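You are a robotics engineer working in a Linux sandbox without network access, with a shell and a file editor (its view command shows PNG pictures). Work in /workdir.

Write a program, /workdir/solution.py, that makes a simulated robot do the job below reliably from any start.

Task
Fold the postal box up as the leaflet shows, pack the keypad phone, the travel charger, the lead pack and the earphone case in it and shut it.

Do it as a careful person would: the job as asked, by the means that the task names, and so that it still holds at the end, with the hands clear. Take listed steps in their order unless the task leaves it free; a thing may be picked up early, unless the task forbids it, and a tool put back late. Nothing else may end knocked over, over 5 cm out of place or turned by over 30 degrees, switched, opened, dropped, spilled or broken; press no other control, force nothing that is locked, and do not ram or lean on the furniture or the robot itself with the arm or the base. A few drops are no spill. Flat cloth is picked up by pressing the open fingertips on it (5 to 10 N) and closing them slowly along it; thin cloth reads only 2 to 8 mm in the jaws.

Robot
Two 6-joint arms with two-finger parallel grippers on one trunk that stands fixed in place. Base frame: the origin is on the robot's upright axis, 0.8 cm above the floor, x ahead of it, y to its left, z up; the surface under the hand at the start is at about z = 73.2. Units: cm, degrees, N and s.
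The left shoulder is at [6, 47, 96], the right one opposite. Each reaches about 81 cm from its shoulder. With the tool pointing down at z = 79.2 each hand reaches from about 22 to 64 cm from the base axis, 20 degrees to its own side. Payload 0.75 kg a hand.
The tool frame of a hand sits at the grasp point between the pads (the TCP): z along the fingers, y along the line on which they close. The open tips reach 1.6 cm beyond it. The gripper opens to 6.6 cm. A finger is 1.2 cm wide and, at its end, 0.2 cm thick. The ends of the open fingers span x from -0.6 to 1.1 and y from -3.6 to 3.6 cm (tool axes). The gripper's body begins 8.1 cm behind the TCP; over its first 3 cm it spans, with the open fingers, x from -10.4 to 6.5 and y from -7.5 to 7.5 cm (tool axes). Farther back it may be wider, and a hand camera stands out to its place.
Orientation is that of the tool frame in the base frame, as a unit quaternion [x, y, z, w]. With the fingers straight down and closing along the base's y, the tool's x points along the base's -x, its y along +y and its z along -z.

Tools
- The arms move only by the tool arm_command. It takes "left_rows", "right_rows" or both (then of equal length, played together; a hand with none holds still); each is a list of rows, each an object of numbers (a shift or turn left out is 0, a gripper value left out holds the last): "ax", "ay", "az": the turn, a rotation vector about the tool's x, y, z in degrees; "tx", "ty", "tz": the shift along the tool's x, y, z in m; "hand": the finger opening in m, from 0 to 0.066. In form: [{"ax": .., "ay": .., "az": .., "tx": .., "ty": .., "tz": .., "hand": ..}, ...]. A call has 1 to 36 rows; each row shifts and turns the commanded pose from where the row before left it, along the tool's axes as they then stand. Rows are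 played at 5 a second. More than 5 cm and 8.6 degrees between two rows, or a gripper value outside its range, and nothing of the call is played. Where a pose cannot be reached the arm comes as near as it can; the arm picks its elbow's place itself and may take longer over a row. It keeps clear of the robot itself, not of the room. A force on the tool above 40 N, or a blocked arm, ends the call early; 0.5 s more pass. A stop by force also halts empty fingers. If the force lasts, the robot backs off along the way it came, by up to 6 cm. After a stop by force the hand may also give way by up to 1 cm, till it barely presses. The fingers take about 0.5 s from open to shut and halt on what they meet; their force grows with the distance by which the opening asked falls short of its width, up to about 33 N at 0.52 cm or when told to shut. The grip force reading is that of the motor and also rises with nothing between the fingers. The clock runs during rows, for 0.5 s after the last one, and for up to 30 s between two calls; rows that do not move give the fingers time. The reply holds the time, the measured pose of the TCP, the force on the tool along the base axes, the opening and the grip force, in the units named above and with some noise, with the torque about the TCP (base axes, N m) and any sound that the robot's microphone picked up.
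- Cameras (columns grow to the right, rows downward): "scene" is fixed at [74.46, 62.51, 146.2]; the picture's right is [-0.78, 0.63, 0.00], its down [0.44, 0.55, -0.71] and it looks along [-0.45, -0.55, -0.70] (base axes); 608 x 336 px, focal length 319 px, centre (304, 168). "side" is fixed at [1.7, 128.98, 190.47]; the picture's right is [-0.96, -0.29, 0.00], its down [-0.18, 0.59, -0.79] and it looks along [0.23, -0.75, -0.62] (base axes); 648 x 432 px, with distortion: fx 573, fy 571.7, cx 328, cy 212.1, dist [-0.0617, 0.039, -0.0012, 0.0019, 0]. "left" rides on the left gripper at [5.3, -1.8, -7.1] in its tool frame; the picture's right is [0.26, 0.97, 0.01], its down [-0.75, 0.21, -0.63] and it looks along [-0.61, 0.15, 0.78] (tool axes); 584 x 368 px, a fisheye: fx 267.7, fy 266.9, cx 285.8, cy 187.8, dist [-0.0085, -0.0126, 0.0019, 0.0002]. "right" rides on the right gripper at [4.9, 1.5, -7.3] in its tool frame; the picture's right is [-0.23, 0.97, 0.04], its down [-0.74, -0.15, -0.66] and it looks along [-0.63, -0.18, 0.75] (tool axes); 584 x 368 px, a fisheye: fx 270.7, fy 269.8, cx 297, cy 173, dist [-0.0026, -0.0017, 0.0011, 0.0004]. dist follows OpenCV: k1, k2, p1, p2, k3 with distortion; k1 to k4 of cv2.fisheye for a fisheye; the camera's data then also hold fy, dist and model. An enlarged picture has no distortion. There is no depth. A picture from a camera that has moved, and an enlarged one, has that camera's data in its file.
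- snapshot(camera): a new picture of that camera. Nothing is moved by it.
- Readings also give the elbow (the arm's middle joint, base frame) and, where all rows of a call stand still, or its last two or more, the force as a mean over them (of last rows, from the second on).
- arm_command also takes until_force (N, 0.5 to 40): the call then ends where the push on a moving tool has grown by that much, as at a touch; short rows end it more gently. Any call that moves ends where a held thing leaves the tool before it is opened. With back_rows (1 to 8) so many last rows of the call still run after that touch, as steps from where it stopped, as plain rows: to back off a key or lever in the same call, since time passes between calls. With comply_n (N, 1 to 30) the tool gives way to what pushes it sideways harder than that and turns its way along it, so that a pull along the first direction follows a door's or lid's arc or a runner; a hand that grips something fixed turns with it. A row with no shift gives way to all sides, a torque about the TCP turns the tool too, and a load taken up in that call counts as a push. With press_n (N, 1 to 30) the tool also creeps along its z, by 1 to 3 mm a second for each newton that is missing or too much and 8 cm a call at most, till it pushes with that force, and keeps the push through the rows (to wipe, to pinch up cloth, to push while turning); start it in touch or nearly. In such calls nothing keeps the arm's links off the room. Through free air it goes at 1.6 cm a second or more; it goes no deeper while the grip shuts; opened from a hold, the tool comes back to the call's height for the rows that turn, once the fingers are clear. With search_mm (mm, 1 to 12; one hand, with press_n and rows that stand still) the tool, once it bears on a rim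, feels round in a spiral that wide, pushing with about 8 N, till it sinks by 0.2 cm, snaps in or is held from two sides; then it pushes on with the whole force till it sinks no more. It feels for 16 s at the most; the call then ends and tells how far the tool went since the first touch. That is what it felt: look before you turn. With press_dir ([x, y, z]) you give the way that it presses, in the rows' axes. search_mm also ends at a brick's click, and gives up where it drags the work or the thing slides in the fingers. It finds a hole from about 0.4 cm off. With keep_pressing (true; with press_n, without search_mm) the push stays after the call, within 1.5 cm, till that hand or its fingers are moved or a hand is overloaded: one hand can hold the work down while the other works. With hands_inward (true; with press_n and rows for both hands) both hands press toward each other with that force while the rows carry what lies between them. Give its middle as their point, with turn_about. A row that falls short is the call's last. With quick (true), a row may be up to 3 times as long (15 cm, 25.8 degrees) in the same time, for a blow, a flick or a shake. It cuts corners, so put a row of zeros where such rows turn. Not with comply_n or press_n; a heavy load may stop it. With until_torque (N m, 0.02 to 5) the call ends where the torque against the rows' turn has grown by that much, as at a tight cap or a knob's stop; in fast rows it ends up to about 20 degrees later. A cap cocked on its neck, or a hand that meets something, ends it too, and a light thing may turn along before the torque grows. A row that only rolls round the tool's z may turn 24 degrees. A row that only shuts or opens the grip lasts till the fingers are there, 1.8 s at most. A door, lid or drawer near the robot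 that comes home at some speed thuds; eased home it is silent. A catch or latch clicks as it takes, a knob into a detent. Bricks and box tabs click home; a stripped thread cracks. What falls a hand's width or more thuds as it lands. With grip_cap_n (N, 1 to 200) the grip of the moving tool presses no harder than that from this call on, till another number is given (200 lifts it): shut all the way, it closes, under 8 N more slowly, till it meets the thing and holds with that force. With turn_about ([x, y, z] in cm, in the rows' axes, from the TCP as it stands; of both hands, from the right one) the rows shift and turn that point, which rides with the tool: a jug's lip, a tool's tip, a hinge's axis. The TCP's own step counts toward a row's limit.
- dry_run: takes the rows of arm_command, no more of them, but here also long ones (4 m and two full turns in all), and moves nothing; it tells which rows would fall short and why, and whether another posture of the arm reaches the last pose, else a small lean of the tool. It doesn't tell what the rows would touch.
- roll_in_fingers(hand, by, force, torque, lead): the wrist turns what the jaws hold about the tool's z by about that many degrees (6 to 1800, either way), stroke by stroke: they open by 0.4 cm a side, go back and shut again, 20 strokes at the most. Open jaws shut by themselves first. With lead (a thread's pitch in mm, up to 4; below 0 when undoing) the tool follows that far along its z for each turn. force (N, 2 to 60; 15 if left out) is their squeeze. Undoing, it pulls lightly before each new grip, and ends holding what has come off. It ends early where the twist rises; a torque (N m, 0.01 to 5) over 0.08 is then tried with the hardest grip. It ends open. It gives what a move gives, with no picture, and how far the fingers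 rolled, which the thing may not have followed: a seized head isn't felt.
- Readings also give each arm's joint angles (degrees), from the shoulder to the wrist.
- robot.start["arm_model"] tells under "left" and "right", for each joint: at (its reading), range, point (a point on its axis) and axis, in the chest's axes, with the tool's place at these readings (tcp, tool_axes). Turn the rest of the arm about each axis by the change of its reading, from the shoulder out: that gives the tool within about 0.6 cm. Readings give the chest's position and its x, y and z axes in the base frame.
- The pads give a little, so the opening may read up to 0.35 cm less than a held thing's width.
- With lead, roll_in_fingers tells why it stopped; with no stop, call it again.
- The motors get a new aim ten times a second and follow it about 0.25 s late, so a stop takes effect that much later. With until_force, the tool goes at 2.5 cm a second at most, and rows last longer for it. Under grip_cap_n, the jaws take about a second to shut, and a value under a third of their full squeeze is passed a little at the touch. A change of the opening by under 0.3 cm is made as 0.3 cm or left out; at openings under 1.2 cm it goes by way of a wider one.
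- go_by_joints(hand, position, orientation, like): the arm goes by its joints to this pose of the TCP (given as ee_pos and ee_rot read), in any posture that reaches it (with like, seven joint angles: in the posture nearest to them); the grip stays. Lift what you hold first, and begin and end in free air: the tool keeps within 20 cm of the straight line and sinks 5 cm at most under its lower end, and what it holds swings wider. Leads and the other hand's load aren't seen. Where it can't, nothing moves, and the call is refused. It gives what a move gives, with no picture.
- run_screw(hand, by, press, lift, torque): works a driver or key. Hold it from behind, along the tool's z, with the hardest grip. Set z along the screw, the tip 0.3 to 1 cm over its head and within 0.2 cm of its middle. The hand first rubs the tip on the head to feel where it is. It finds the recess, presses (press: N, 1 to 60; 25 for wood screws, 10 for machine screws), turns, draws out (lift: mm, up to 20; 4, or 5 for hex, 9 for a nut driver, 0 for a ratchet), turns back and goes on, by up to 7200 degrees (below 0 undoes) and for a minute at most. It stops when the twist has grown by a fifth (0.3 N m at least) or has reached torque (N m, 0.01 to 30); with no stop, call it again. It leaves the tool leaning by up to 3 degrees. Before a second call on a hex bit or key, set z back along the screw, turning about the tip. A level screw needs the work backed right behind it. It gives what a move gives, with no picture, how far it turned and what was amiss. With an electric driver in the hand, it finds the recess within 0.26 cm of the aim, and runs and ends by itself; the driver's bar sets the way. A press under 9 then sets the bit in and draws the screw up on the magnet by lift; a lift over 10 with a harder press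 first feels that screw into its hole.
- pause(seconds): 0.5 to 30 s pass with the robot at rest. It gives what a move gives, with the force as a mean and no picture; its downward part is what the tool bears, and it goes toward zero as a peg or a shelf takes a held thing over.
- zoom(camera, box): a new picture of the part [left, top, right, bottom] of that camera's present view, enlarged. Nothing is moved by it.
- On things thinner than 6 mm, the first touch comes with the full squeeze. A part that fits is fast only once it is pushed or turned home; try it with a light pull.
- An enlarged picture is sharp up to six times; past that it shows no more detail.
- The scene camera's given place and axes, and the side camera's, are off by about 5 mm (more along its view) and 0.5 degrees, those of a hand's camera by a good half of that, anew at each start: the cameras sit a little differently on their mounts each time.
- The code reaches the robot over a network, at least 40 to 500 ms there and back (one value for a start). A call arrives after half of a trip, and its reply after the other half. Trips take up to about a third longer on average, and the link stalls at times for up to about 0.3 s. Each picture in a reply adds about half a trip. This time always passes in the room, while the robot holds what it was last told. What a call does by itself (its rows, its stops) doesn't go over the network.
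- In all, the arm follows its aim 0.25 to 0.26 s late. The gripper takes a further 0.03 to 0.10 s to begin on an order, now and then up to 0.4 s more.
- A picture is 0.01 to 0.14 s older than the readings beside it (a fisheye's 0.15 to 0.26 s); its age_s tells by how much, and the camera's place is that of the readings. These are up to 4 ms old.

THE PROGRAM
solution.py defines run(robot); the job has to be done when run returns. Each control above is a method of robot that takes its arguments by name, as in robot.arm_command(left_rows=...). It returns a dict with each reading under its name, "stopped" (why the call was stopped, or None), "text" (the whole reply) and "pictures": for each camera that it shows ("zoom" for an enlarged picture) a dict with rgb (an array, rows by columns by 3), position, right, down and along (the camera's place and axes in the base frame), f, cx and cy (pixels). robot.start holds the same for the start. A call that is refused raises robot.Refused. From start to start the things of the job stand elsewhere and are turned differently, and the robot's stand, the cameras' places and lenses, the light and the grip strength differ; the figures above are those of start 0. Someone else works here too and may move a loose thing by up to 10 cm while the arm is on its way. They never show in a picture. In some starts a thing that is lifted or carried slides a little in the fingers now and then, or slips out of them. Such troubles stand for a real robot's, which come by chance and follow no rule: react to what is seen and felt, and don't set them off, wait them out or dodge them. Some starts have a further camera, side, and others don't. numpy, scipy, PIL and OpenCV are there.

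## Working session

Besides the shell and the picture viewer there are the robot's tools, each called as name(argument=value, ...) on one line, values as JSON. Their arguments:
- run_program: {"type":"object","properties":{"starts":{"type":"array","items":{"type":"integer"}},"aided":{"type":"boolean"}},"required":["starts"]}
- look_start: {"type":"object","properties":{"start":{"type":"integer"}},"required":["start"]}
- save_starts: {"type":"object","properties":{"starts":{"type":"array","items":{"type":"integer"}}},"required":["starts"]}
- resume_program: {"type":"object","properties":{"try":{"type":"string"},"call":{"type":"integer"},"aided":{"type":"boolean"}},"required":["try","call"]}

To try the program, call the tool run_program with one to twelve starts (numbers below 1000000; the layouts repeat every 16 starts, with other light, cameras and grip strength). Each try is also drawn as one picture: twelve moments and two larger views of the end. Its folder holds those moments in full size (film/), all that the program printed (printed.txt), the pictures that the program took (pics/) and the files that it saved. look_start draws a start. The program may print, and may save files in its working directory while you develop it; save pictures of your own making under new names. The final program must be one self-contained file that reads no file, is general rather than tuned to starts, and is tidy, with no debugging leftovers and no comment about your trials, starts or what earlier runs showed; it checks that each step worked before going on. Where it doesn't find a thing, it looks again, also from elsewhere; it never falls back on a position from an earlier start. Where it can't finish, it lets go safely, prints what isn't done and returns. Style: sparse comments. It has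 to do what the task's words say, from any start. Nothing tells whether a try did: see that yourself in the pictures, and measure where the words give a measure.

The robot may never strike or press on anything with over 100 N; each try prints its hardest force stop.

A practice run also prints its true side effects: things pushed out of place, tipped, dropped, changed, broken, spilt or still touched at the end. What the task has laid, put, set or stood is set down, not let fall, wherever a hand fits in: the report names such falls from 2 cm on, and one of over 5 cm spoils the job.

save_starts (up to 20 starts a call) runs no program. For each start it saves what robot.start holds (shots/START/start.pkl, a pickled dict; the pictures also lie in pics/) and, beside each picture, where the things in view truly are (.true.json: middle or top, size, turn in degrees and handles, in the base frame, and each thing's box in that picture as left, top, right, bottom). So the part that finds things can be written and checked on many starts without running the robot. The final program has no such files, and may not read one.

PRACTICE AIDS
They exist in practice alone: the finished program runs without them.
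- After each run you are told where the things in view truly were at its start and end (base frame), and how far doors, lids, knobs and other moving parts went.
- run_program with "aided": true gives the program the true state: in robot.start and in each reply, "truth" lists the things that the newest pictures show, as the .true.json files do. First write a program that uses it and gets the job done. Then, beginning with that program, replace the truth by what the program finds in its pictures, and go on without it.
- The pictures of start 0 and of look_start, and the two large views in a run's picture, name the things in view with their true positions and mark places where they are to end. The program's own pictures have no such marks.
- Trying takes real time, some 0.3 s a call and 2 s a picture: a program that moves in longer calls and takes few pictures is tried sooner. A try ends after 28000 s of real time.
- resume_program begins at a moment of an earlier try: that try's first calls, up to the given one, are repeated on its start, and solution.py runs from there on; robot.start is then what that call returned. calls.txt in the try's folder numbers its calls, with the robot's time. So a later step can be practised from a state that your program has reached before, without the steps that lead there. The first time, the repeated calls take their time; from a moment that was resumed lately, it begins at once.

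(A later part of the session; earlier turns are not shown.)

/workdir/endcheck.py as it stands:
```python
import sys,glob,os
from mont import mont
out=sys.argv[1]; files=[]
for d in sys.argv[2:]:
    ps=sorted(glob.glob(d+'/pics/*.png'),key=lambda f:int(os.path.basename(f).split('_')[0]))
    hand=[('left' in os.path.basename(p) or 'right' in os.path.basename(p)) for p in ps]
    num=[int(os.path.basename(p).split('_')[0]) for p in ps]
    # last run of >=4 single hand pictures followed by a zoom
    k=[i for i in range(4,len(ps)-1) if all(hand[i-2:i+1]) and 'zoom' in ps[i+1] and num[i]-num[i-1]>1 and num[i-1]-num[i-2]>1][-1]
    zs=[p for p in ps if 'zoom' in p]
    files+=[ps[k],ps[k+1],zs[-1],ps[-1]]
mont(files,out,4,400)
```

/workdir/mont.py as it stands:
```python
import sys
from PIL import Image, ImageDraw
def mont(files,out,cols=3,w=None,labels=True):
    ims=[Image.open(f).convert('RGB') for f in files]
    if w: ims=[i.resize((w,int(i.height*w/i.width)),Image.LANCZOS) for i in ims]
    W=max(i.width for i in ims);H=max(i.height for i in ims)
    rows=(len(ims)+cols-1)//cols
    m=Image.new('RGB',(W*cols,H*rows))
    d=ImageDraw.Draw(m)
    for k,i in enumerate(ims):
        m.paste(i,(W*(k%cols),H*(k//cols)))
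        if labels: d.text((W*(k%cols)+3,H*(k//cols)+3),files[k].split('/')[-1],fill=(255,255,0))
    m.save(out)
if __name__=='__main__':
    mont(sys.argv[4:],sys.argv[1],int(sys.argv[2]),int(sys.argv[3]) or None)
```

run_program(starts=[2400,3601,4802,6403,8004,9605,11206,12807])

```text
start 2400: the program ran to its end; ended at 1791 s after 1149 calls; force stops 0; side effects: none; picture: runs/107_start2400/film.png
truly, at the start (base frame, cm): postal box middle [42.2, -13.6, 73.3], turned -3.0 degrees; keypad phone middle [62.6, 30.7, 74.0], turned 178.0 degrees; postal box inside top [42.3, -13.4, 73.5], turned -3.0 degrees; travel charger middle [32.8, 31.3, 74.2], turned -72.0 degrees; lead pack middle [48.9, -38.0, 74.2], turned -176.0 degrees; earphone case middle [39.4, -38.6, 74.2], turned 81.0 degrees; postal box left lid wing middle [30.9, 9.1, 73.3], turned to 0.0 degrees (shut 90.0, open 0.0); postal box lid middle [43.5, 8.1, 73.3], turned to 0.0 degrees (shut 90.0, open 0.0); postal box left back ear middle [29.3, -1.8, 73.3], turned to 0.0 degrees (shut 90.0, open 0.0); postal box back wall middle [42.9, -2.5, 73.3], turned to -0.0 degrees (shut 90.0, open 0.0); postal box inner wall middle [41.3, -30.2, 73.3], turned to -0.0 degrees (shut 90.0, open 0.0); postal box wall top middle [41.5, -27.5, 73.3], turned to -0.0 degrees (shut 90.0, open 0.0); postal box front wall middle [41.6, -24.7, 73.3], turned to -0.0 degrees (shut 90.0, open 0.0); postal box lid flap middle [44.1, 18.2, 73.3], turned to 0.0 degrees (shut 90.0, open 0.0); postal box left front ear middle [28.0, -24.1, 73.3], turned to -0.0 degrees (shut 90.0, open 0.0); postal box left side middle [28.6, -12.8, 73.3], turned to 0.0 degrees (shut 90.0, open 0.0)
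truly, at the end (base frame, cm): postal box middle [39.7, 4.6, 73.3], turned -3.0 degrees; keypad phone middle [36.3, 8.9, 74.3], turned -93.0 degrees; postal box inside top [39.7, 4.7, 73.5], turned -3.0 degrees; travel charger middle [44.4, 1.1, 74.5], turned 87.0 degrees; lead pack middle [34.8, 1.7, 74.5], turned 87.0 degrees; earphone case middle [45.7, 7.5, 74.5], turned -3.0 degrees; postal box left back ear middle [31.8, 13.4, 75.8], turned to 89.8 degrees (shut 90.0, open 0.0); postal box back wall middle [40.2, 13.3, 75.8], turned to 88.1 degrees (shut 90.0, open 0.0); postal box right back ear middle [48.5, 12.4, 75.7], turned to 89.5 degrees (shut 90.0, open 0.0); postal box left lid wing middle [29.1, 5.6, 76.0], turned to 93.0 degrees (shut 90.0, open 0.0); postal box lid middle [39.7, 5.2, 77.9], turned to 94.2 degrees (shut 90.0, open 0.0); postal box left side middle [28.6, 5.2, 75.8], turned to 89.6 degrees (shut 90.0, open 0.0); postal box wall top middle [39.3, -3.8, 78.3], turned to 79.4 degrees (shut 90.0, open 0.0); postal box front wall middle [39.2, -4.1, 75.8], turned to 89.5 degrees (shut 90.0, open 0.0); postal box inner wall middle [39.3, -3.4, 75.9], turned to 99.6 degrees (shut 90.0, open 0.0); postal box lid flap middle [39.3, -3.0, 75.5], turned to 85.6 degrees (shut 90.0, open 0.0)
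truly, parts that move: postal box left lid wing turns from 90 (shut) to 0 (open) degrees: 0 at the start, 0 to 169 on the way, 93 at the end; postal box lid turns from 90 (shut) to 0 (open) degrees: 0 at the start, -0.4 to 94.2 on the way, 94.2 at the end; postal box left back ear turns from 90 (shut) to 0 (open) degrees: 0 at the start, -78 to 169.4 on the way, 89.8 at the end; postal box back wall turns from 90 (shut) to 0 (open) degrees: -0 at the start, -0.6 to 90.5 on the way, 88.1 at the end; postal box inner wall turns from 90 (shut) to 0 (open) degrees: -0 at the start, -0.8 to 111.2 on the way, 99.6 at the end; postal box wall top turns from 90 (shut) to 0 (open) degrees: -0 at the start, -1.2 to 98.6 on the way, 79.4 at the end; postal box front wall turns from 90 (shut) to 0 (open) degrees: -0 at the start, -0.1 to 91 on the way, 89.5 at the end; postal box lid flap turns from 90 (shut) to 0 (open) degrees: 0 at the start, 0 to 125.8 on the way, 85.6 at the end

start 3601: the program ran to its end; ended at 1474 s after 1012 calls; force stops 0; side effects: none; picture: runs/107_start3601/film.png
truly, at the start (base frame, cm): postal box middle [44.1, -1.0, 75.1], turned -172.0 degrees; keypad phone middle [52.5, -42.3, 75.7], turned -91.0 degrees; postal box inside top [44.2, -1.2, 75.2], turned -172.0 degrees; travel charger middle [38.2, 28.1, 76.0], turned 116.0 degrees; lead pack middle [28.1, 26.5, 75.9], turned -83.0 degrees; earphone case middle [67.6, -35.5, 75.9], turned -66.0 degrees; postal box right front ear middle [29.2, 8.3, 75.1], turned to -0.0 degrees (shut 90.0, open 0.0); postal box inner wall middle [41.9, 15.5, 75.1], turned to -0.0 degrees (shut 90.0, open 0.0); postal box wall top middle [42.3, 12.8, 75.1], turned to -0.0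 degrees (shut 90.0, open 0.0); postal box front wall middle [42.7, 10.0, 75.1], turned to -0.0 degrees (shut 90.0, open 0.0); postal box right back ear middle [32.2, -13.8, 75.1], turned to 0.0 degrees (shut 90.0, open 0.0); postal box right lid wing middle [34.6, -24.5, 75.1], turned to 0.0 degrees (shut 90.0, open 0.0); postal box right side middle [30.7, -2.8, 75.1], turned to 0.0 degrees (shut 90.0, open 0.0); postal box back wall middle [45.6, -12.0, 75.1], turned to -0.0 degrees (shut 90.0, open 0.0); postal box lid middle [47.1, -22.5, 75.1], turned to 0.0 degrees (shut 90.0, open 0.0); postal box left front ear middle [56.1, 12.0, 75.1], turned to -0.0 degrees (shut 90.0, open 0.0)
truly, at the end (base frame, cm): postal box middle [44.3, 5.7, 75.1], turned 162.0 degrees; keypad phone middle [46.5, 0.2, 76.0], turned 71.0 degrees; travel charger middle [40.3, 10.5, 76.3], turned -109.0 degrees; lead pack middle [48.8, 7.1, 76.2], turned -108.0 degrees; earphone case middle [37.4, 3.8, 76.2], turned -19.0 degrees; postal box wall top middle [46.9, 13.6, 80.1], turned to 79.7 degrees (shut 90.0, open 0.0); postal box front wall middle [47.0, 13.9, 77.6], turned to 89.5 degrees (shut 90.0, open 0.0); postal box right side middle [33.7, 9.2, 77.6], turned to 89.6 degrees (shut 90.0, open 0.0); postal box inner wall middle [46.8, 13.2, 77.7], turned to 99.4 degrees (shut 90.0, open 0.0); postal box right lid wing middle [34.0, 8.6, 77.9], turned to 89.8 degrees (shut 90.0, open 0.0); postal box lid flap middle [46.7, 12.8, 77.6], turned to 86.0 degrees (shut 90.0, open 0.0); postal box lid middle [44.1, 5.0, 79.8], turned to 93.7 degrees (shut 90.0, open 0.0); postal box back wall middle [41.5, -2.7, 77.6], turned to 87.5 degrees (shut 90.0, open 0.0); postal box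 left back ear middle [49.6, -4.9, 77.5], turned to 89.5 degrees (shut 90.0, open 0.0); postal box right back ear middle [33.7, 0.4, 77.6], turned to 89.4 degrees (shut 90.0, open 0.0); postal box left lid wing middle [54.4, 1.9, 77.9], turned to 88.7 degrees (shut 90.0, open 0.0)
truly, parts that move: postal box right front ear turns from 90 (shut) to 0 (open) degrees: -0 at the start, -78.5 to 166.4 on the way, 89.6 at the end; postal box inner wall turns from 90 (shut) to 0 (open) degrees: -0 at the start, -0 to 110.3 on the way, 99.4 at the end; postal box wall top turns from 90 (shut) to 0 (open) degrees: -0 at the start, -0 to 98.5 on the way, 79.7 at the end; postal box front wall turns from 90 (shut) to 0 (open) degrees: -0 at the start, -0 to 91 on the way, 89.5 at the end; postal box right back ear turns from 90 (shut) to 0 (open) degrees: 0 at the start, -78.5 to 170.2 on the way, 89.4 at the end; postal box right lid wing turns from 90 (shut) to 0 (open) degrees: 0 at the start, 0 to 167 on the way, 89.8 at the end; postal box right side turns from 90 (shut) to 0 (open) degrees: 0 at the start, 0 to 161 on the way, 89.6 at the end; postal box back wall turns from 90 (shut) to 0 (open) degrees: -0 at the start, -0.3 to 90.6 on the way, 87.5 at the end

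start 4802: the program ran to its end; ended at 1769 s after 1141 calls; force stops 0; side effects: none; picture: runs/107_start4802/film.png
truly, at the start (base frame, cm): postal box middle [38.7, -1.3, 74.0], turned 140.0 degrees; keypad phone middle [38.5, 40.2, 74.7], turned -29.0 degrees; postal box inside top [38.6, -1.5, 74.1], turned 140.0 degrees; travel charger middle [25.7, 26.3, 74.9], turned -51.0 degrees; lead pack middle [52.4, -27.7, 74.8], turned -64.0 degrees; earphone case middle [60.1, -41.7, 74.9], turned 87.0 degrees; postal box back wall middle [31.5, -9.8, 74.0], turned to -0.0 degrees (shut 90.0, open 0.0); postal box lid middle [24.7, -18.0, 74.0], turned to -0.0 degrees (shut 90.0, open 0.0); postal box left back ear middle [42.0, -18.6, 74.0], turned to 0.0 degrees (shut 90.0, open 0.0); postal box right front ear middle [35.5, 16.0, 74.0], turned to -0.0 degrees (shut 90.0, open 0.0); postal box right side middle [28.3, 7.4, 74.0], turned to 0.0 degrees (shut 90.0, open 0.0); postal box left lid wing middle [34.1, -26.3, 74.0], turned to 0.0 degrees (shut 90.0, open 0.0); postal box left side middle [49.1, -10.1, 74.0], turned to 0.0 degrees (shut 90.0, open 0.0); postal box right back ear middle [21.2, -1.1, 74.0], turned to 0.0 degrees (shut 90.0, open 0.0); postal box right lid wing middle [14.9, -10.1, 74.0], turned to 0.0 degrees (shut 90.0, open 0.0); postal box front wall middle [45.9, 7.2, 74.0], turned to -0.0 degrees (shut 90.0, open 0.0)
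truly, at the end (base frame, cm): postal box middle [38.2, -2.4, 74.0], turned 171.0 degrees; postal box inside top [38.1, -2.6, 74.1], turned 171.0 degrees; earphone case middle [31.7, -5.0, 75.2], turned 171.0 degrees; postal box back wall middle [36.8, -11.1, 76.5], turned to 87.6 degrees (shut 90.0, open 0.0); postal box right back ear middle [28.6, -9.4, 76.5], turned to 89.7 degrees (shut 90.0, open 0.0); postal box wall top middle [39.4, 5.9, 79.0], turned to 80.4 degrees (shut 90.0, open 0.0); postal box front wall middle [39.4, 6.2, 76.5], turned to 89.5 degrees (shut 90.0, open 0.0); postal box inner wall middle [39.3, 5.5, 76.6], turned to 98.7 degrees (shut 90.0, open 0.0); postal box lid flap middle [39.3, 5.0, 76.2], turned to 85.0 degrees (shut 90.0, open 0.0); postal box lid middle [38.0, -3.1, 78.6], turned to 94.7 degrees (shut 90.0, open 0.0); postal box right lid wing middle [27.5, -1.3, 76.6], turned to 89.1 degrees (shut 90.0, open 0.0); postal box left lid wing middle [48.7, -4.5, 76.6], turned to 88.2 degrees (shut 90.0, open 0.0); postal box right side middle [27.1, -0.7, 76.5], turned to 89.6 degrees (shut 90.0, open 0.0); postal box left side middle [49.2, -4.1, 76.5], turned to 90.1 degrees (shut 90.0, open 0.0); label carton middle [67.6, 43.9, 76.3], turned -87.0 degrees
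truly, parts that move: postal box back wall turns from 90 (shut) to 0 (open) degrees: -0 at the start, -6.6 to 90.6 on the way, 87.6 at the end; postal box lid turns from 90 (shut) to 0 (open) degrees: -0 at the start, -3.9 to 94.8 on the way, 94.7 at the end; postal box left back ear turns from 90 (shut) to 0 (open) degrees: 0 at the start, -77.9 to 167.2 on the way, 89.4 at the end; postal box right front ear turns from 90 (shut) to 0 (open) degrees: -0 at the start, -78.9 to 169.9 on the way, 89.6 at the end; postal box right side turns from 90 (shut) to 0 (open) degrees: 0 at the start, 0 to 161.7 on the way, 89.6 at the end; postal box left lid wing turns from 90 (shut) to 0 (open) degrees: 0 at the start, 0 to 167.7 on the way, 88.2 at the end; postal box left side turns from 90 (shut) to 0 (open) degrees: 0 at the start, 0 to 160.8 on the way, 90.1 at the end; postal box right back ear turns from 90 (shut) to 0 (open) degrees: 0 at the start, -78.9 to 172 on the way, 89.7 at the end
trying again: stopped in row 20 (left hand): the arm was blocked; the commanded pose is now the measured one
the box does not look as it should

start 6403: the program ran to its end; ended at 1823 s after 1088 calls; force stops 0; side effects: none; picture: runs/107_start6403/film.png
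truly, at the start (base frame, cm): postal box middle [38.6, 10.2, 75.1], turned -179.0 degrees; keypad phone middle [59.2, 43.2, 75.8], turned -23.0 degrees; postal box inside top [38.6, 10.0, 75.2], turned -179.0 degrees; travel charger middle [59.5, -24.5, 76.0], turned -156.0 degrees; lead pack middle [44.8, 36.4, 75.9], turned 133.0 degrees; earphone case middle [61.3, -39.0, 75.9], turned 76.0 degrees; postal box lid middle [38.9, -11.5, 75.1], turned to 0.0 degrees (shut 90.0, open 0.0); postal box right lid wing middle [26.3, -12.0, 75.1], turned to 0.0 degrees (shut 90.0, open 0.0); postal box back wall middle [38.8, -0.9, 75.1], turned to -0.0 degrees (shut 90.0, open 0.0); postal box right back ear middle [25.2, -1.0, 75.1], turned to 0.0 degrees (shut 90.0, open 0.0); postal box lid flap middle [39.0, -21.7, 75.1], turned to 0.0 degrees (shut 90.0, open 0.0); postal box wall top middle [38.5, 24.1, 75.1], turned to -0.0 degrees (shut 90.0, open 0.0); postal box front wall middle [38.5, 21.3, 75.1], turned to -0.0 degrees (shut 90.0, open 0.0); postal box inner wall middle [38.4, 26.9, 75.1], turned to -0.0 degrees (shut 90.0, open 0.0); postal box right front ear middle [24.9, 21.3, 75.1], turned to -0.0 degrees (shut 90.0, open 0.0); postal box left lid wing middle [51.5, -11.7, 75.1], turned to 0.0 degrees (shut 90.0, open 0.0)
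truly, at the end (base frame, cm): postal box middle [41.4, -0.6, 75.1], turned 0.0 degrees; keypad phone middle [37.8, 3.7, 76.1], turned -89.0 degrees; postal box inside top [41.4, -0.4, 75.2], turned 0.0 degrees; travel charger middle [45.9, -3.8, 76.3], turned 91.0 degrees; earphone case middle [47.5, 2.8, 76.2], turned 1.0 degrees; postal box wall top middle [41.4, -8.9, 80.0], turned to 79.7 degrees (shut 90.0, open 0.0); postal box left back ear middle [33.0, 7.7, 77.5], turned to 89.6 degrees (shut 90.0, open 0.0); postal box front wall middle [41.4, -9.2, 77.5], turned to 89.5 degrees (shut 90.0, open 0.0); postal box back wall middle [41.4, 8.2, 77.5], turned to 88.0 degrees (shut 90.0, open 0.0); postal box inner wall middle [41.4, -8.5, 77.7], turned to 99.3 degrees (shut 90.0, open 0.0); postal box lid flap middle [41.4, -8.1, 77.3], turned to 85.5 degrees (shut 90.0, open 0.0); postal box right back ear middle [49.8, 7.8, 77.5], turned to 89.5 degrees (shut 90.0, open 0.0); postal box left lid wing middle [30.7, -0.2, 77.7], turned to 88.8 degrees (shut 90.0, open 0.0); postal box left side middle [30.2, -0.6, 77.5], turned to 89.6 degrees (shut 90.0, open 0.0); postal box lid middle [41.4, 0.1, 79.6], turned to 94.3 degrees (shut 90.0, open 0.0); postal box right lid wing middle [52.1, -0.1, 77.7], turned to 88.6 degrees (shut 90.0, open 0.0)
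truly, parts that move: postal box lid turns from 90 (shut) to 0 (open) degrees: 0 at the start, -0.5 to 94.3 on the way, 94.3 at the end; postal box right lid wing turns from 90 (shut) to 0 (open) degrees: 0 at the start, 0 to 168.4 on the way, 88.6 at the end; postal box back wall turns from 90 (shut) to 0 (open) degrees: -0 at the start, -0.4 to 91.3 on the way, 88 at the end; postal box right back ear turns from 90 (shut) to 0 (open) degrees: 0 at the start, -78.7 to 171.1 on the way, 89.5 at the end; postal box lid flap turns from 90 (shut) to 0 (open) degrees: 0 at the start, 0 to 126.5 on the way, 85.5 at the end; postal box wall top turns from 90 (shut) to 0 (open) degrees: -0 at the start, -0 to 98.9 on the way, 79.7 at the end; postal box front wall turns from 90 (shut) to 0 (open) degrees: -0 at the start, -0 to 90.9 on the way, 89.5 at the end; postal box inner wall turns from 90 (shut) to 0 (open) degrees: -0 at the start, -0 to 103.5 on the way, 99.3 at the end

start 8004: the program ran to its end; ended at 1947 s after 1182 calls; force stops 0; side effects: none; picture: runs/107_start8004/film.png
truly, at the start (base frame, cm): postal box middle [31.4, -5.3, 74.6], turned 155.0 degrees; keypad phone middle [34.4, 35.5, 75.2], turned 55.0 degrees; postal box inside top [31.3, -5.4, 74.7], turned 155.0 degrees; travel charger middle [45.7, -45.8, 75.5], turned 134.0 degrees; lead pack middle [48.8, -36.0, 75.5], turned 154.0 degrees; earphone case middle [48.8, 23.0, 75.5], turned -8.0 degrees; postal box wall top middle [37.2, 7.4, 74.6], turned to -0.0 degrees (shut 90.0, open 0.0); postal box front wall middle [36.1, 4.8, 74.6], turned to -0.0 degrees (shut 90.0, open 0.0); postal box inner wall middle [38.4, 9.8, 74.6], turned to -0.0 degrees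 (shut 90.0, open 0.0); postal box right front ear middle [23.8, 10.7, 74.6], turned to -0.0 degrees (shut 90.0, open 0.0); postal box back wall middle [26.7, -15.3, 74.6], turned to -0.0 degrees (shut 90.0, open 0.0); postal box left back ear middle [39.0, -21.0, 74.6], turned to 0.0 degrees (shut 90.0, open 0.0); postal box left side middle [43.7, -11.0, 74.6], turned to 0.0 degrees (shut 90.0, open 0.0); postal box right side middle [19.0, 0.5, 74.6], turned to 0.0 degrees (shut 90.0, open 0.0); postal box left front ear middle [48.5, -0.8, 74.6], turned to -0.0 degrees (shut 90.0, open 0.0); postal box lid middle [22.2, -25.0, 74.6], turned to -0.0 degrees (shut 90.0, open 0.0)
truly, at the end (base frame, cm): postal box middle [32.4, 1.9, 74.6], turned -178.0 degrees; keypad phone middle [36.0, -2.4, 75.5], turned -88.0 degrees; travel charger middle [27.4, 5.0, 75.8], turned -88.0 degrees; lead pack middle [36.6, 4.8, 75.8], turned -88.0 degrees; earphone case middle [26.8, -2.1, 75.8], turned -178.0 degrees; postal box wall top middle [32.1, 10.2, 79.5], turned to 80.3 degrees (shut 90.0, open 0.0); postal box front wall middle [32.1, 10.5, 77.0], turned to 89.5 degrees (shut 90.0, open 0.0); postal box inner wall middle [32.1, 9.8, 77.2], turned to 98.8 degrees (shut 90.0, open 0.0); postal box lid flap middle [32.2, 9.4, 76.8], turned to 85.2 degrees (shut 90.0, open 0.0); postal box right front ear middle [23.9, 9.9, 77.0], turned to 89.6 degrees (shut 90.0, open 0.0); postal box back wall middle [32.7, -6.9, 77.0], turned to 87.7 degrees (shut 90.0, open 0.0); postal box right back ear middle [24.3, -6.8, 77.0], turned to 89.5 degrees (shut 90.0, open 0.0); postal box left back ear middle [41.1, -6.2, 77.0], turned to 89.5 degrees (shut 90.0, open 0.0); postal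 box lid middle [32.4, 1.2, 79.1], turned to 94.6 degrees (shut 90.0, open 0.0); label carton middle [66.5, 41.8, 76.6], turned -129.0 degrees; postal box left side middle [43.5, 2.3, 77.0], turned to 90.3 degrees (shut 90.0, open 0.0)
truly, parts that move: postal box wall top turns from 90 (shut) to 0 (open) degrees: -0 at the start, -1.4 to 98.1 on the way, 80.3 at the end; postal box front wall turns from 90 (shut) to 0 (open) degrees: -0 at the start, -0 to 91 on the way, 89.5 at the end; postal box inner wall turns from 90 (shut) to 0 (open) degrees: -0 at the start, -1 to 111.1 on the way, 98.8 at the end; postal box right front ear turns from 90 (shut) to 0 (open) degrees: -0 at the start, -66.7 to 171.8 on the way, 89.6 at the end; postal box back wall turns from 90 (shut) to 0 (open) degrees: -0 at the start, -0.6 to 90.6 on the way, 87.7 at the end; postal box left back ear turns from 90 (shut) to 0 (open) degrees: 0 at the start, -78.9 to 170.9 on the way, 89.5 at the end; postal box left side turns from 90 (shut) to 0 (open) degrees: 0 at the start, 0 to 161.7 on the way, 90.3 at the end; postal box right side turns from 90 (shut) to 0 (open) degrees: 0 at the start, 0 to 159.2 on the way, 89.6 at the end

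start 9605: the program ran to its end; ended at 1780 s after 1115 calls; force stops 1, the hardest at 40 N; side effects: none; picture: runs/107_start9605/film.png
truly, at the start (base frame, cm): postal box middle [49.4, -2.6, 74.7], turned 180.0 degrees; keypad phone middle [35.5, 27.1, 75.3], turned 24.0 degrees; postal box inside top [49.4, -2.7, 74.8], turned 180.0 degrees; travel charger middle [37.9, -43.6, 75.6], turned -73.0 degrees; lead pack middle [49.2, 28.9, 75.6], turned 150.0 degrees; earphone case middle [64.8, -39.0, 75.6], turned -144.0 degrees; postal box right lid wing middle [36.7, -24.5, 74.7], turned to 0.0 degrees (shut 90.0, open 0.0); postal box right back ear middle [35.8, -13.5, 74.7], turned to 0.0 degrees (shut 90.0, open 0.0); postal box right front ear middle [35.9, 8.8, 74.7], turned to -0.0 degrees (shut 90.0, open 0.0); postal box right side middle [35.8, -2.4, 74.7], turned to 0.0 degrees (shut 90.0, open 0.0); postal box lid middle [49.3, -24.3, 74.7], turned to 0.0 degrees (shut 90.0, open 0.0); postal box back wall middle [49.4, -13.7, 74.7], turned to -0.0 degrees (shut 90.0, open 0.0); postal box front wall middle [49.5, 8.6, 74.7], turned to -0.0 degrees (shut 90.0, open 0.0); postal box wall top middle [49.6, 11.4, 74.7], turned to -0.0 degrees (shut 90.0, open 0.0); postal box inner wall middle [49.6, 14.1, 74.7], turned to -0.0 degrees (shut 90.0, open 0.0); postal box lid flap middle [49.2, -34.4, 74.7], turned to 0.0 degrees (shut 90.0, open 0.0)
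truly, at the end (base frame, cm): postal box middle [39.7, 2.3, 74.7], turned -173.0 degrees; keypad phone middle [43.8, -1.4, 75.6], turned 97.0 degrees; postal box inside top [39.7, 2.1, 74.8], turned -173.0 degrees; travel charger middle [33.3, 4.9, 75.9], turned 97.0 degrees; earphone case middle [34.3, -1.9, 75.9], turned 6.0 degrees; postal box wall top middle [38.7, 10.6, 79.6], turned to 80.6 degrees (shut 90.0, open 0.0); postal box front wall middle [38.6, 10.9, 77.1], turned to 89.5 degrees (shut 90.0, open 0.0); postal box inner wall middle [38.7, 10.2, 77.3], turned to 98.5 degrees (shut 90.0, open 0.0); postal box lid flap middle [38.8, 9.9, 76.9], turned to 87.8 degrees (shut 90.0, open 0.0); postal box right back ear middle [32.3, -6.9, 77.2], turned to 90.7 degrees (shut 90.0, open 0.0); postal box back wall middle [40.7, -6.3, 77.1], turned to 89.7 degrees (shut 90.0, open 0.0); postal box lid middle [39.7, 1.8, 79.3], turned to 92.4 degrees (shut 90.0, open 0.0); postal box right side middle [28.6, 1.0, 77.1], turned to 89.4 degrees (shut 90.0, open 0.0); postal box right lid wing middle [29.0, 0.8, 77.4], turned to 87.9 degrees (shut 90.0, open 0.0); postal box left back ear middle [49.0, -5.0, 77.1], turned to 89.6 degrees (shut 90.0, open 0.0); postal box left lid wing middle [50.3, 3.3, 77.4], turned to 91.2 degrees (shut 90.0, open 0.0)
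truly, parts that move: postal box right lid wing turns from 90 (shut) to 0 (open) degrees: 0 at the start, 0 to 167.1 on the way, 87.9 at the end; postal box right back ear turns from 90 (shut) to 0 (open) degrees: 0 at the start, -76.6 to 168.3 on the way, 90.7 at the end; postal box right front ear turns from 90 (shut) to 0 (open) degrees: -0 at the start, -76.6 to 166.5 on the way, 89.6 at the end; postal box right side turns from 90 (shut) to 0 (open) degrees: 0 at the start, 0 to 160.5 on the way, 89.4 at the end; postal box lid turns from 90 (shut) to 0 (open) degrees: 0 at the start, -0.3 to 92.4 on the way, 92.4 at the end; postal box back wall turns from 90 (shut) to 0 (open) degrees: -0 at the start, -0.8 to 90.6 on the way, 89.7 at the end; postal box front wall turns from 90 (shut) to 0 (open) degrees: -0 at the start, -0 to 90.7 on the way, 89.5 at the end; postal box wall top turns from 90 (shut) to 0 (open) degrees: -0 at the start, -0.1 to 98.3 on the way, 80.6 at the end
trying again: stopped in row 8 (right hand): the force on the tool passed its limit at 40 N (the readings are from after the stop); the commanded pose is now the measured one
trying again: the keypad phone has moved
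trying again: the keypad phone has moved
trying again: the keypad phone has moved
trying again: the keypad phone has moved

start 11206: the program ran to its end; ended at 1659 s after 1029 calls; force stops 0; side effects: none; picture: runs/107_start11206/film.png
truly, at the start (base frame, cm): postal box middle [42.6, 4.8, 75.0], turned -170.0 degrees; keypad phone middle [28.9, 32.0, 75.7], turned 128.0 degrees; postal box inside top [42.6, 4.6, 75.1], turned -170.0 degrees; travel charger middle [50.0, 32.9, 75.8], turned 174.0 degrees; lead pack middle [46.4, -41.3, 75.8], turned -123.0 degrees; earphone case middle [38.7, -36.0, 75.8], turned -59.0 degrees; postal box right back ear middle [31.0, -8.4, 75.0], turned to 0.0 degrees (shut 90.0, open 0.0); postal box right lid wing middle [33.9, -19.1, 75.0], turned to 0.0 degrees (shut 90.0, open 0.0); postal box right front ear middle [27.2, 13.6, 75.0], turned to -0.0 degrees (shut 90.0, open 0.0); postal box wall top middle [40.2, 18.5, 75.0], turned to -0.0 degrees (shut 90.0, open 0.0); postal box inner wall middle [39.7, 21.2, 75.0], turned to -0.0 degrees (shut 90.0, open 0.0); postal box front wall middle [40.7, 15.7, 75.0], turned to -0.0 degrees (shut 90.0, open 0.0); postal box back wall middle [44.4, -6.2, 75.0], turned to -0.0 degrees (shut 90.0, open 0.0); postal box lid middle [46.2, -16.6, 75.0], turned to 0.0 degrees (shut 90.0, open 0.0); postal box right side middle [29.1, 2.5, 75.0], turned to 0.0 degrees (shut 90.0, open 0.0); postal box lid flap middle [48.0, -26.6, 75.0], turned to 0.0 degrees (shut 90.0, open 0.0)
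truly, at the end (base frame, cm): postal box middle [41.5, -4.5, 75.0], turned 178.0 degrees; keypad phone middle [44.8, -8.4, 76.0], turned -91.0 degrees; travel charger middle [36.8, -0.9, 76.1], turned -92.0 degrees; lead pack middle [45.9, -1.6, 76.1], turned 88.0 degrees; earphone case middle [35.4, -8.0, 76.1], turned -2.0 degrees; postal box right back ear middle [32.9, -12.6, 77.4], turned to 89.6 degrees (shut 90.0, open 0.0); postal box back wall middle [41.2, -13.3, 77.4], turned to 87.5 degrees (shut 90.0, open 0.0); postal box left back ear middle [49.6, -13.1, 77.4], turned to 89.4 degrees (shut 90.0, open 0.0); postal box lid middle [41.5, -5.2, 79.7], turned to 93.7 degrees (shut 90.0, open 0.0); postal box right lid wing middle [30.9, -4.6, 77.8], turned to 92.8 degrees (shut 90.0, open 0.0); postal box wall top middle [41.8, 3.8, 79.9], turned to 79.5 degrees (shut 90.0, open 0.0); postal box right side middle [30.4, -4.1, 77.4], turned to 89.6 degrees (shut 90.0, open 0.0); postal box front wall middle [41.8, 4.2, 77.4], turned to 89.5 degrees (shut 90.0, open 0.0); postal box inner wall middle [41.8, 3.5, 77.6], turned to 99.6 degrees (shut 90.0, open 0.0); postal box lid flap middle [41.8, 3.0, 77.5], turned to 86.0 degrees (shut 90.0, open 0.0); postal box left lid wing middle [52.2, -5.3, 77.8], turned to 90.6 degrees (shut 90.0, open 0.0)
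truly, parts that move: postal box right back ear turns from 90 (shut) to 0 (open) degrees: 0 at the start, -75.7 to 170.9 on the way, 89.6 at the end; postal box right lid wing turns from 90 (shut) to 0 (open) degrees: 0 at the start, 0 to 167.8 on the way, 92.8 at the end; postal box right front ear turns from 90 (shut) to 0 (open) degrees: -0 at the start, -75.8 to 167.3 on the way, 89.6 at the end; postal box wall top turns from 90 (shut) to 0 (open) degrees: -0 at the start, -0 to 97.7 on the way, 79.5 at the end; postal box inner wall turns from 90 (shut) to 0 (open) degrees: -0 at the start, -0 to 111.3 on the way, 99.6 at the end; postal box front wall turns from 90 (shut) to 0 (open) degrees: -0 at the start, -0 to 90.8 on the way, 89.5 at the end; postal box back wall turns from 90 (shut) to 0 (open) degrees: -0 at the start, -0.7 to 90.5 on the way, 87.5 at the end; postal box lid turns from 90 (shut) to 0 (open) degrees: 0 at the start, -0.4 to 93.7 on the way, 93.7 at the end

start 12807: the program ran to its end; ended at 1804 s after 1142 calls; force stops 0; side effects: none; picture: runs/107_start12807/film.png
truly, at the start (base frame, cm): postal box middle [40.8, -4.4, 74.8], turned 177.0 degrees; keypad phone middle [38.4, 22.9, 75.4], turned -122.0 degrees; postal box inside top [40.8, -4.5, 74.9], turned 177.0 degrees; travel charger middle [61.0, 7.6, 75.7], turned 135.0 degrees; lead pack middle [32.9, -45.4, 75.6], turned -12.0 degrees; earphone case middle [49.0, -43.4, 75.6], turned 149.0 degrees; postal box lid flap middle [39.0, -36.2, 74.8], turned to 0.0 degrees (shut 90.0, open 0.0); postal box front wall middle [41.4, 6.8, 74.8], turned to -0.0 degrees (shut 90.0, open 0.0); postal box lid middle [39.5, -26.0, 74.8], turned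 to 0.0 degrees (shut 90.0, open 0.0); postal box right front ear middle [27.9, 7.7, 74.8], turned to -0.0 degrees (shut 90.0, open 0.0); postal box wall top middle [41.6, 9.5, 74.8], turned to -0.0 degrees (shut 90.0, open 0.0); postal box inner wall middle [41.7, 12.3, 74.8], turned to -0.0 degrees (shut 90.0, open 0.0); postal box right side middle [27.2, -3.6, 74.8], turned to 0.0 degrees (shut 90.0, open 0.0); postal box right lid wing middle [26.9, -25.6, 74.8], turned to 0.0 degrees (shut 90.0, open 0.0); postal box left lid wing middle [52.1, -27.1, 74.8], turned to 0.0 degrees (shut 90.0, open 0.0); postal box back wall middle [40.1, -15.5, 74.8], turned to -0.0 degrees (shut 90.0, open 0.0)
truly, at the end (base frame, cm): postal box middle [43.0, -5.7, 74.8], turned 163.0 degrees; keypad phone middle [45.8, -11.3, 75.7], turned 73.0 degrees; travel charger middle [39.1, -0.9, 76.0], turned 72.0 degrees; lead pack middle [47.4, -4.3, 75.9], turned 73.0 degrees; earphone case middle [36.4, -7.6, 75.9], turned 163.0 degrees; postal box back wall middle [40.4, -14.0, 77.2], turned to 87.5 degrees (shut 90.0, open 0.0); postal box left back ear middle [48.6, -16.1, 77.2], turned to 89.4 degrees (shut 90.0, open 0.0); postal box lid middle [42.8, -6.3, 79.4], turned to 94.0 degrees (shut 90.0, open 0.0); postal box right front ear middle [37.6, 4.7, 77.2], turned to 89.6 degrees (shut 90.0, open 0.0); postal box right lid wing middle [32.6, -2.9, 77.5], turned to 89.7 degrees (shut 90.0, open 0.0); postal box right side middle [32.3, -2.4, 77.2], turned to 89.6 degrees (shut 90.0, open 0.0); postal box left lid wing middle [53.1, -9.2, 77.5], turned to 89.8 degrees (shut 90.0, open 0.0); postal box left side middle [53.7, -8.9, 77.2], turned to 90.0 degrees (shut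 90.0, open 0.0); postal box wall top middle [45.5, 2.3, 79.7], turned to 79.8 degrees (shut 90.0, open 0.0); postal box front wall middle [45.6, 2.6, 77.2], turned to 89.5 degrees (shut 90.0, open 0.0); postal box inner wall middle [45.3, 2.0, 77.4], turned to 99.3 degrees (shut 90.0, open 0.0)
truly, parts that move: postal box lid flap turns from 90 (shut) to 0 (open) degrees: 0 at the start, 0 to 128 on the way, 85.7 at the end; postal box front wall turns from 90 (shut) to 0 (open) degrees: -0 at the start, -0 to 90.9 on the way, 89.5 at the end; postal box lid turns from 90 (shut) to 0 (open) degrees: 0 at the start, -0.4 to 94 on the way, 94 at the end; postal box right front ear turns from 90 (shut) to 0 (open) degrees: -0 at the start, -76.6 to 169.5 on the way, 89.6 at the end; postal box wall top turns from 90 (shut) to 0 (open) degrees: -0 at the start, -1.4 to 98.4 on the way, 79.8 at the end; postal box inner wall turns from 90 (shut) to 0 (open) degrees: -0 at the start, -1.4 to 103 on the way, 99.3 at the end; postal box right side turns from 90 (shut) to 0 (open) degrees: 0 at the start, 0 to 160.4 on the way, 89.6 at the end; postal box right lid wing turns from 90 (shut) to 0 (open) degrees: 0 at the start, 0 to 167.1 on the way, 89.7 at the end
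```

```bash
cd /workdir && ls runs | grep '^107' && python3 endcheck.py /tmp/e1.png runs/107_start2400 runs/107_start3601 runs/107_start4802 runs/107_start6403 && python3 endcheck.py /tmp/e2.png runs/107_start8004 runs/107_start9605 runs/107_start11206 runs/107_start12807; wc solution.py
```

```text
107_start11206
107_start12807
107_start2400
107_start3601
107_start4802
107_start6403
107_start8004
107_start9605
  2108  12411 104697 solution.py
```

View /tmp/e1.png

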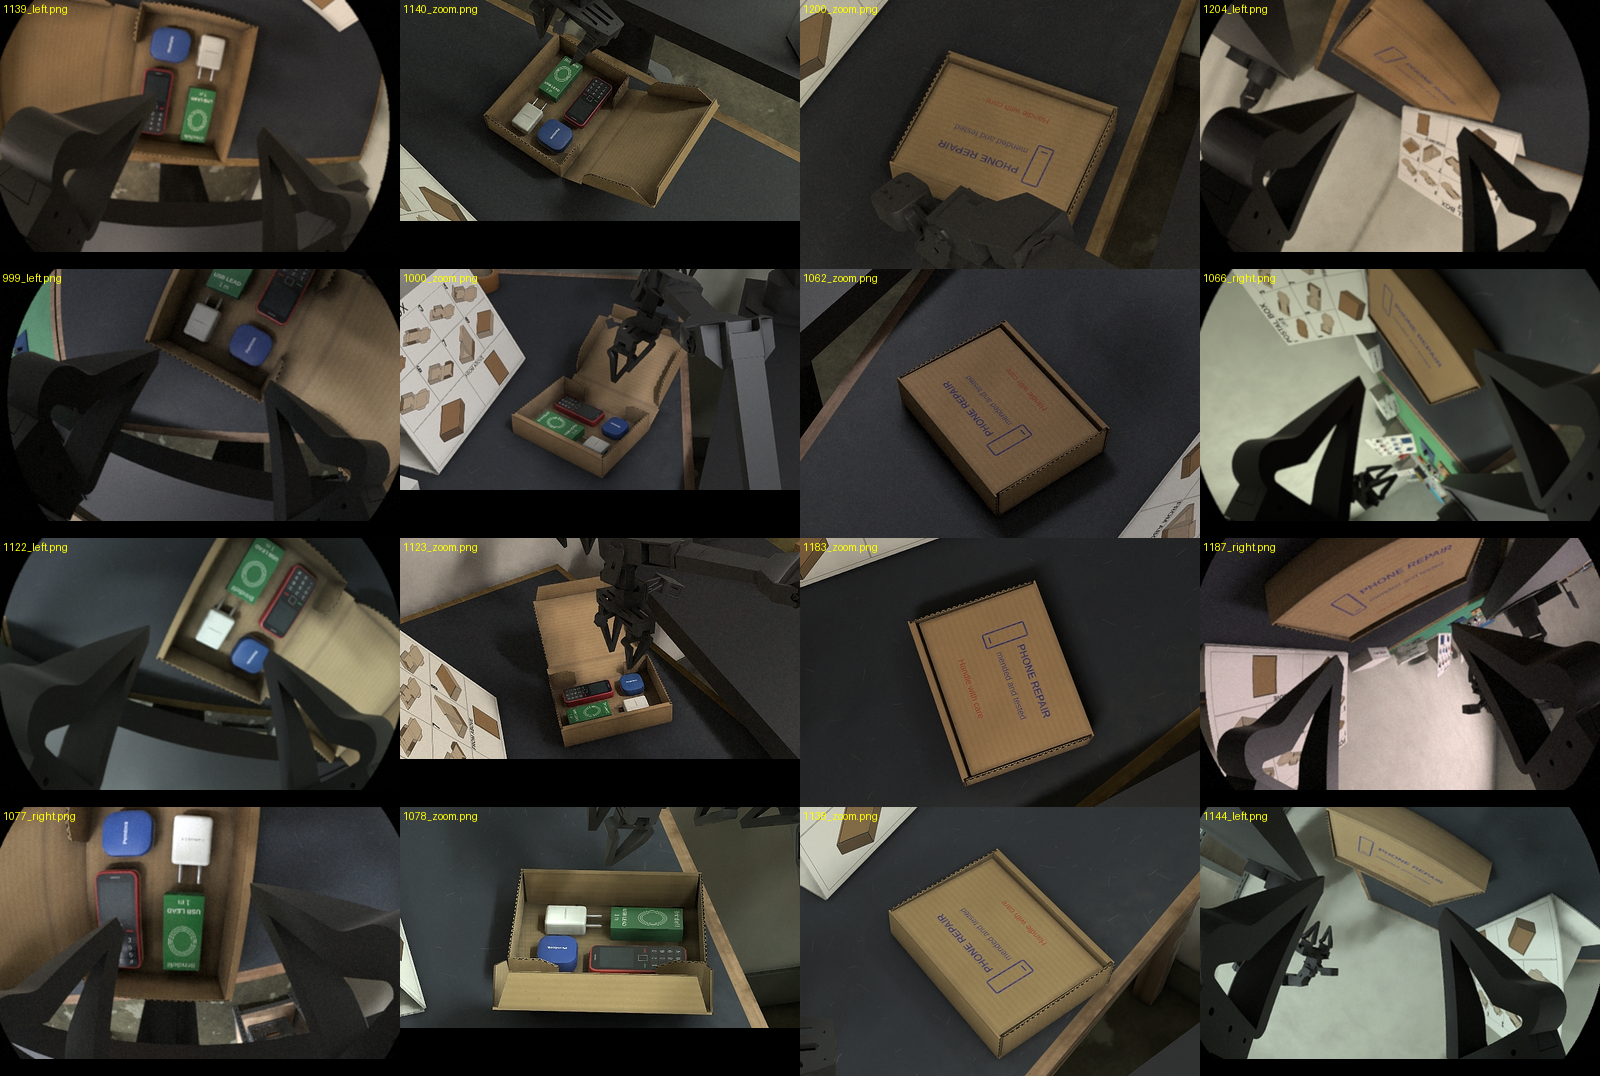

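View /tmp/e2.png

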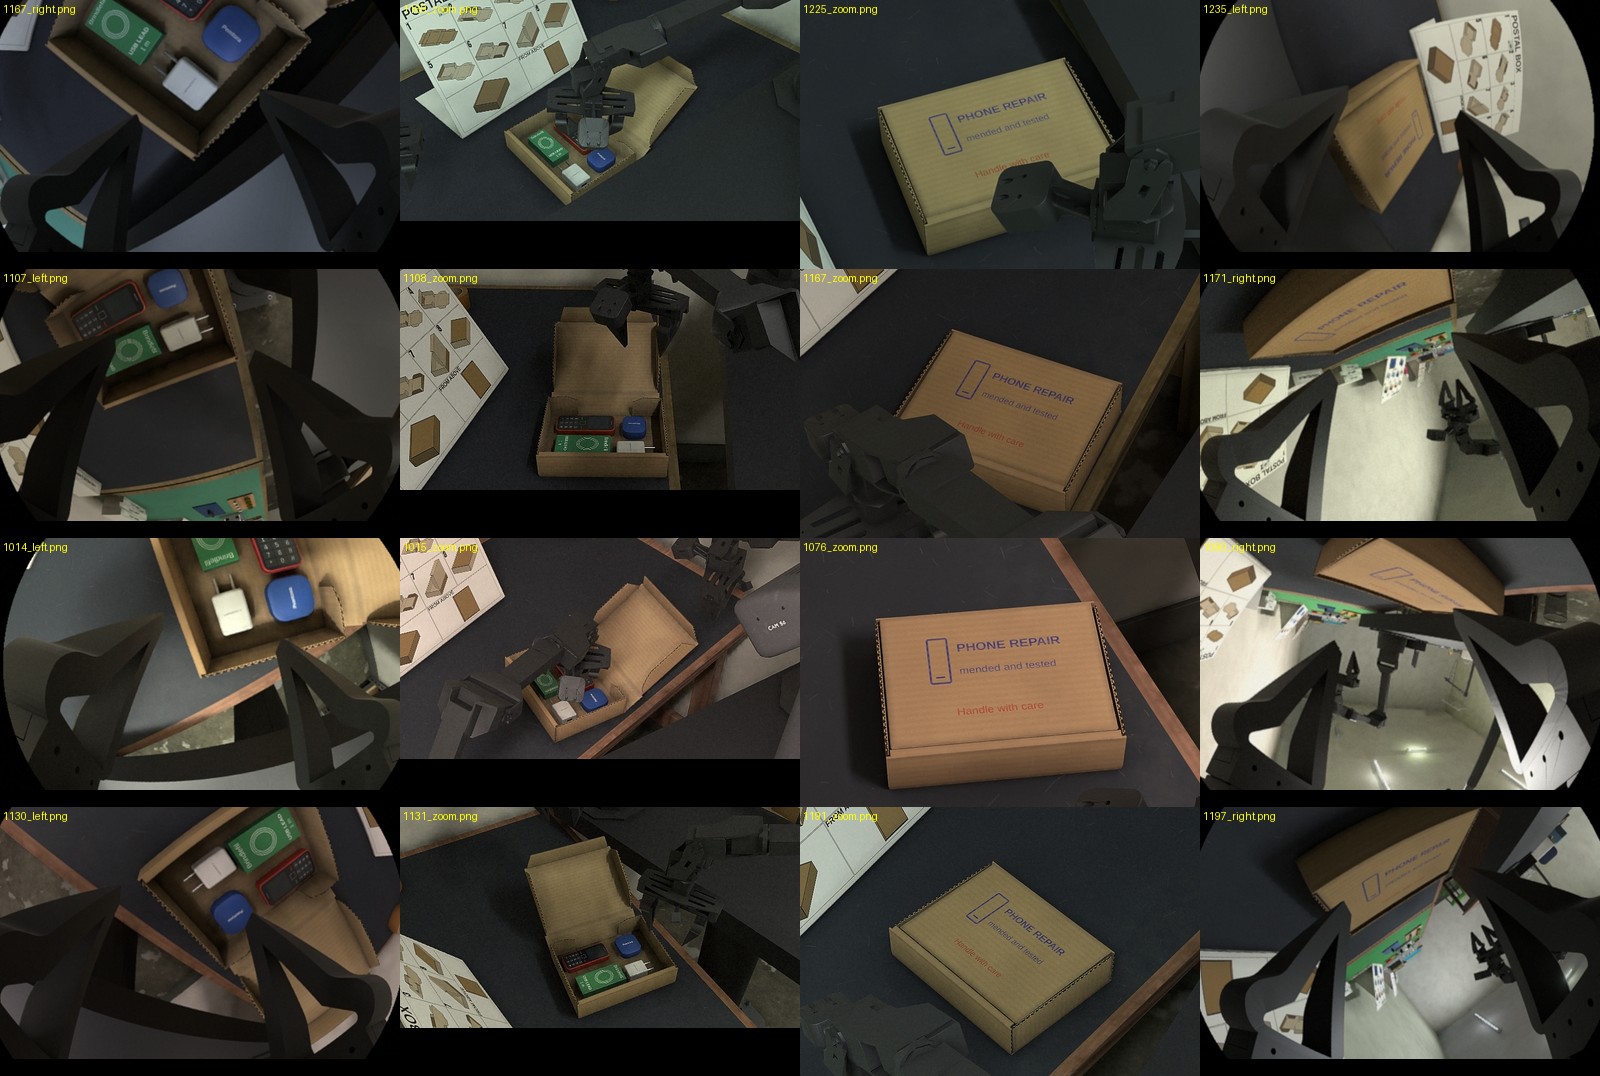

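```bash
cd /workdir && cat runs/107_start9605/printed.txt; echo ----; cat runs/107_start4802/printed.txt; ls runs/107_start9605 runs/107_start9605/pics | head -150
```

```text
trying again: stopped in row 8 (right hand): the force on the tool passed its limit at 40 N (the readings are from after the stop); the commanded pose is now the measured one
trying again: the keypad phone has moved
trying again: the keypad phone has moved
trying again: the keypad phone has moved
trying again: the keypad phone has moved
----
trying again: stopped in row 20 (left hand): the arm was blocked; the commanded pose is now the measured one
the box does not look as it should
runs/107_start9605:
calls.txt
film
film.png
pics
printed.txt
solution.py

runs/107_start9605/pics:
000_left.json
000_left.png
000_right.json
000_right.png
000_scene.json
000_scene.png
000_side.json
000_side.png
001_scene.json
001_scene.png
002_side.json
002_side.png
003_left.json
003_left.png
004_right.json
004_right.png
005_zoom.json
005_zoom.png
006_zoom.json
006_zoom.png
010_zoom.json
010_zoom.png
011_zoom.json
011_zoom.png
012_scene.json
012_scene.png
013_side.json
013_side.png
014_left.json
014_left.png
015_right.json
015_right.png
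018_left.json
018_left.png
020_left.json
020_left.png
023_left.json
023_left.png
025_left.json
025_left.png
028_left.json
028_left.png
030_left.json
030_left.png
034_left.json
034_left.png
037_left.json
037_left.png
039_left.json
039_left.png
042_left.json
042_left.png
045_left.json
045_left.png
047_left.json
047_left.png
051_right.json
051_right.png
054_right.json
054_right.png
056_right.json
056_right.png
059_right.json
059_right.png
061_right.json
061_right.png
064_right.json
064_right.png
068_right.json
068_right.png
071_right.json
071_right.png
073_right.json
073_right.png
076_right.json
076_right.png
078_right.json
078_right.png
081_right.json
081_right.png
084_scene.json
084_scene.png
085_side.json
085_side.png
086_left.json
086_left.png
087_right.json
087_right.png
1001_zoom.json
1001_zoom.png
1002_zoom.json
1002_zoom.png
1003_left.json
1003_left.png
1004_right.json
1004_right.png
1006_left.json
1006_left.png
1008_right.json
1008_right.png
1009_scene.json
1009_scene.png
100_zoom.json
100_zoom.png
1010_side.json
1010_side.png
1011_left.json
1011_left.png
1012_right.json
1012_right.png
1017_zoom.json
1017_zoom.png
1018_zoom.json
1018_zoom.png
1019_left.json
1019_left.png
101_zoom.json
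101_zoom.png
1020_right.json
1020_right.png
102_left.json
102_left.png
1030_zoom.json
1030_zoom.png
1031_zoom.json
1031_zoom.png
1032_left.json
1032_left.png
1033_right.json
1033_right.png
1035_right.json
1035_right.png
1039_right.json
1039_right.png
103_right.json
103_right.png
1052_zoom.json
1052_zoom.png
1053_zoom.json
1053_zoom.png
1054_left.json
```

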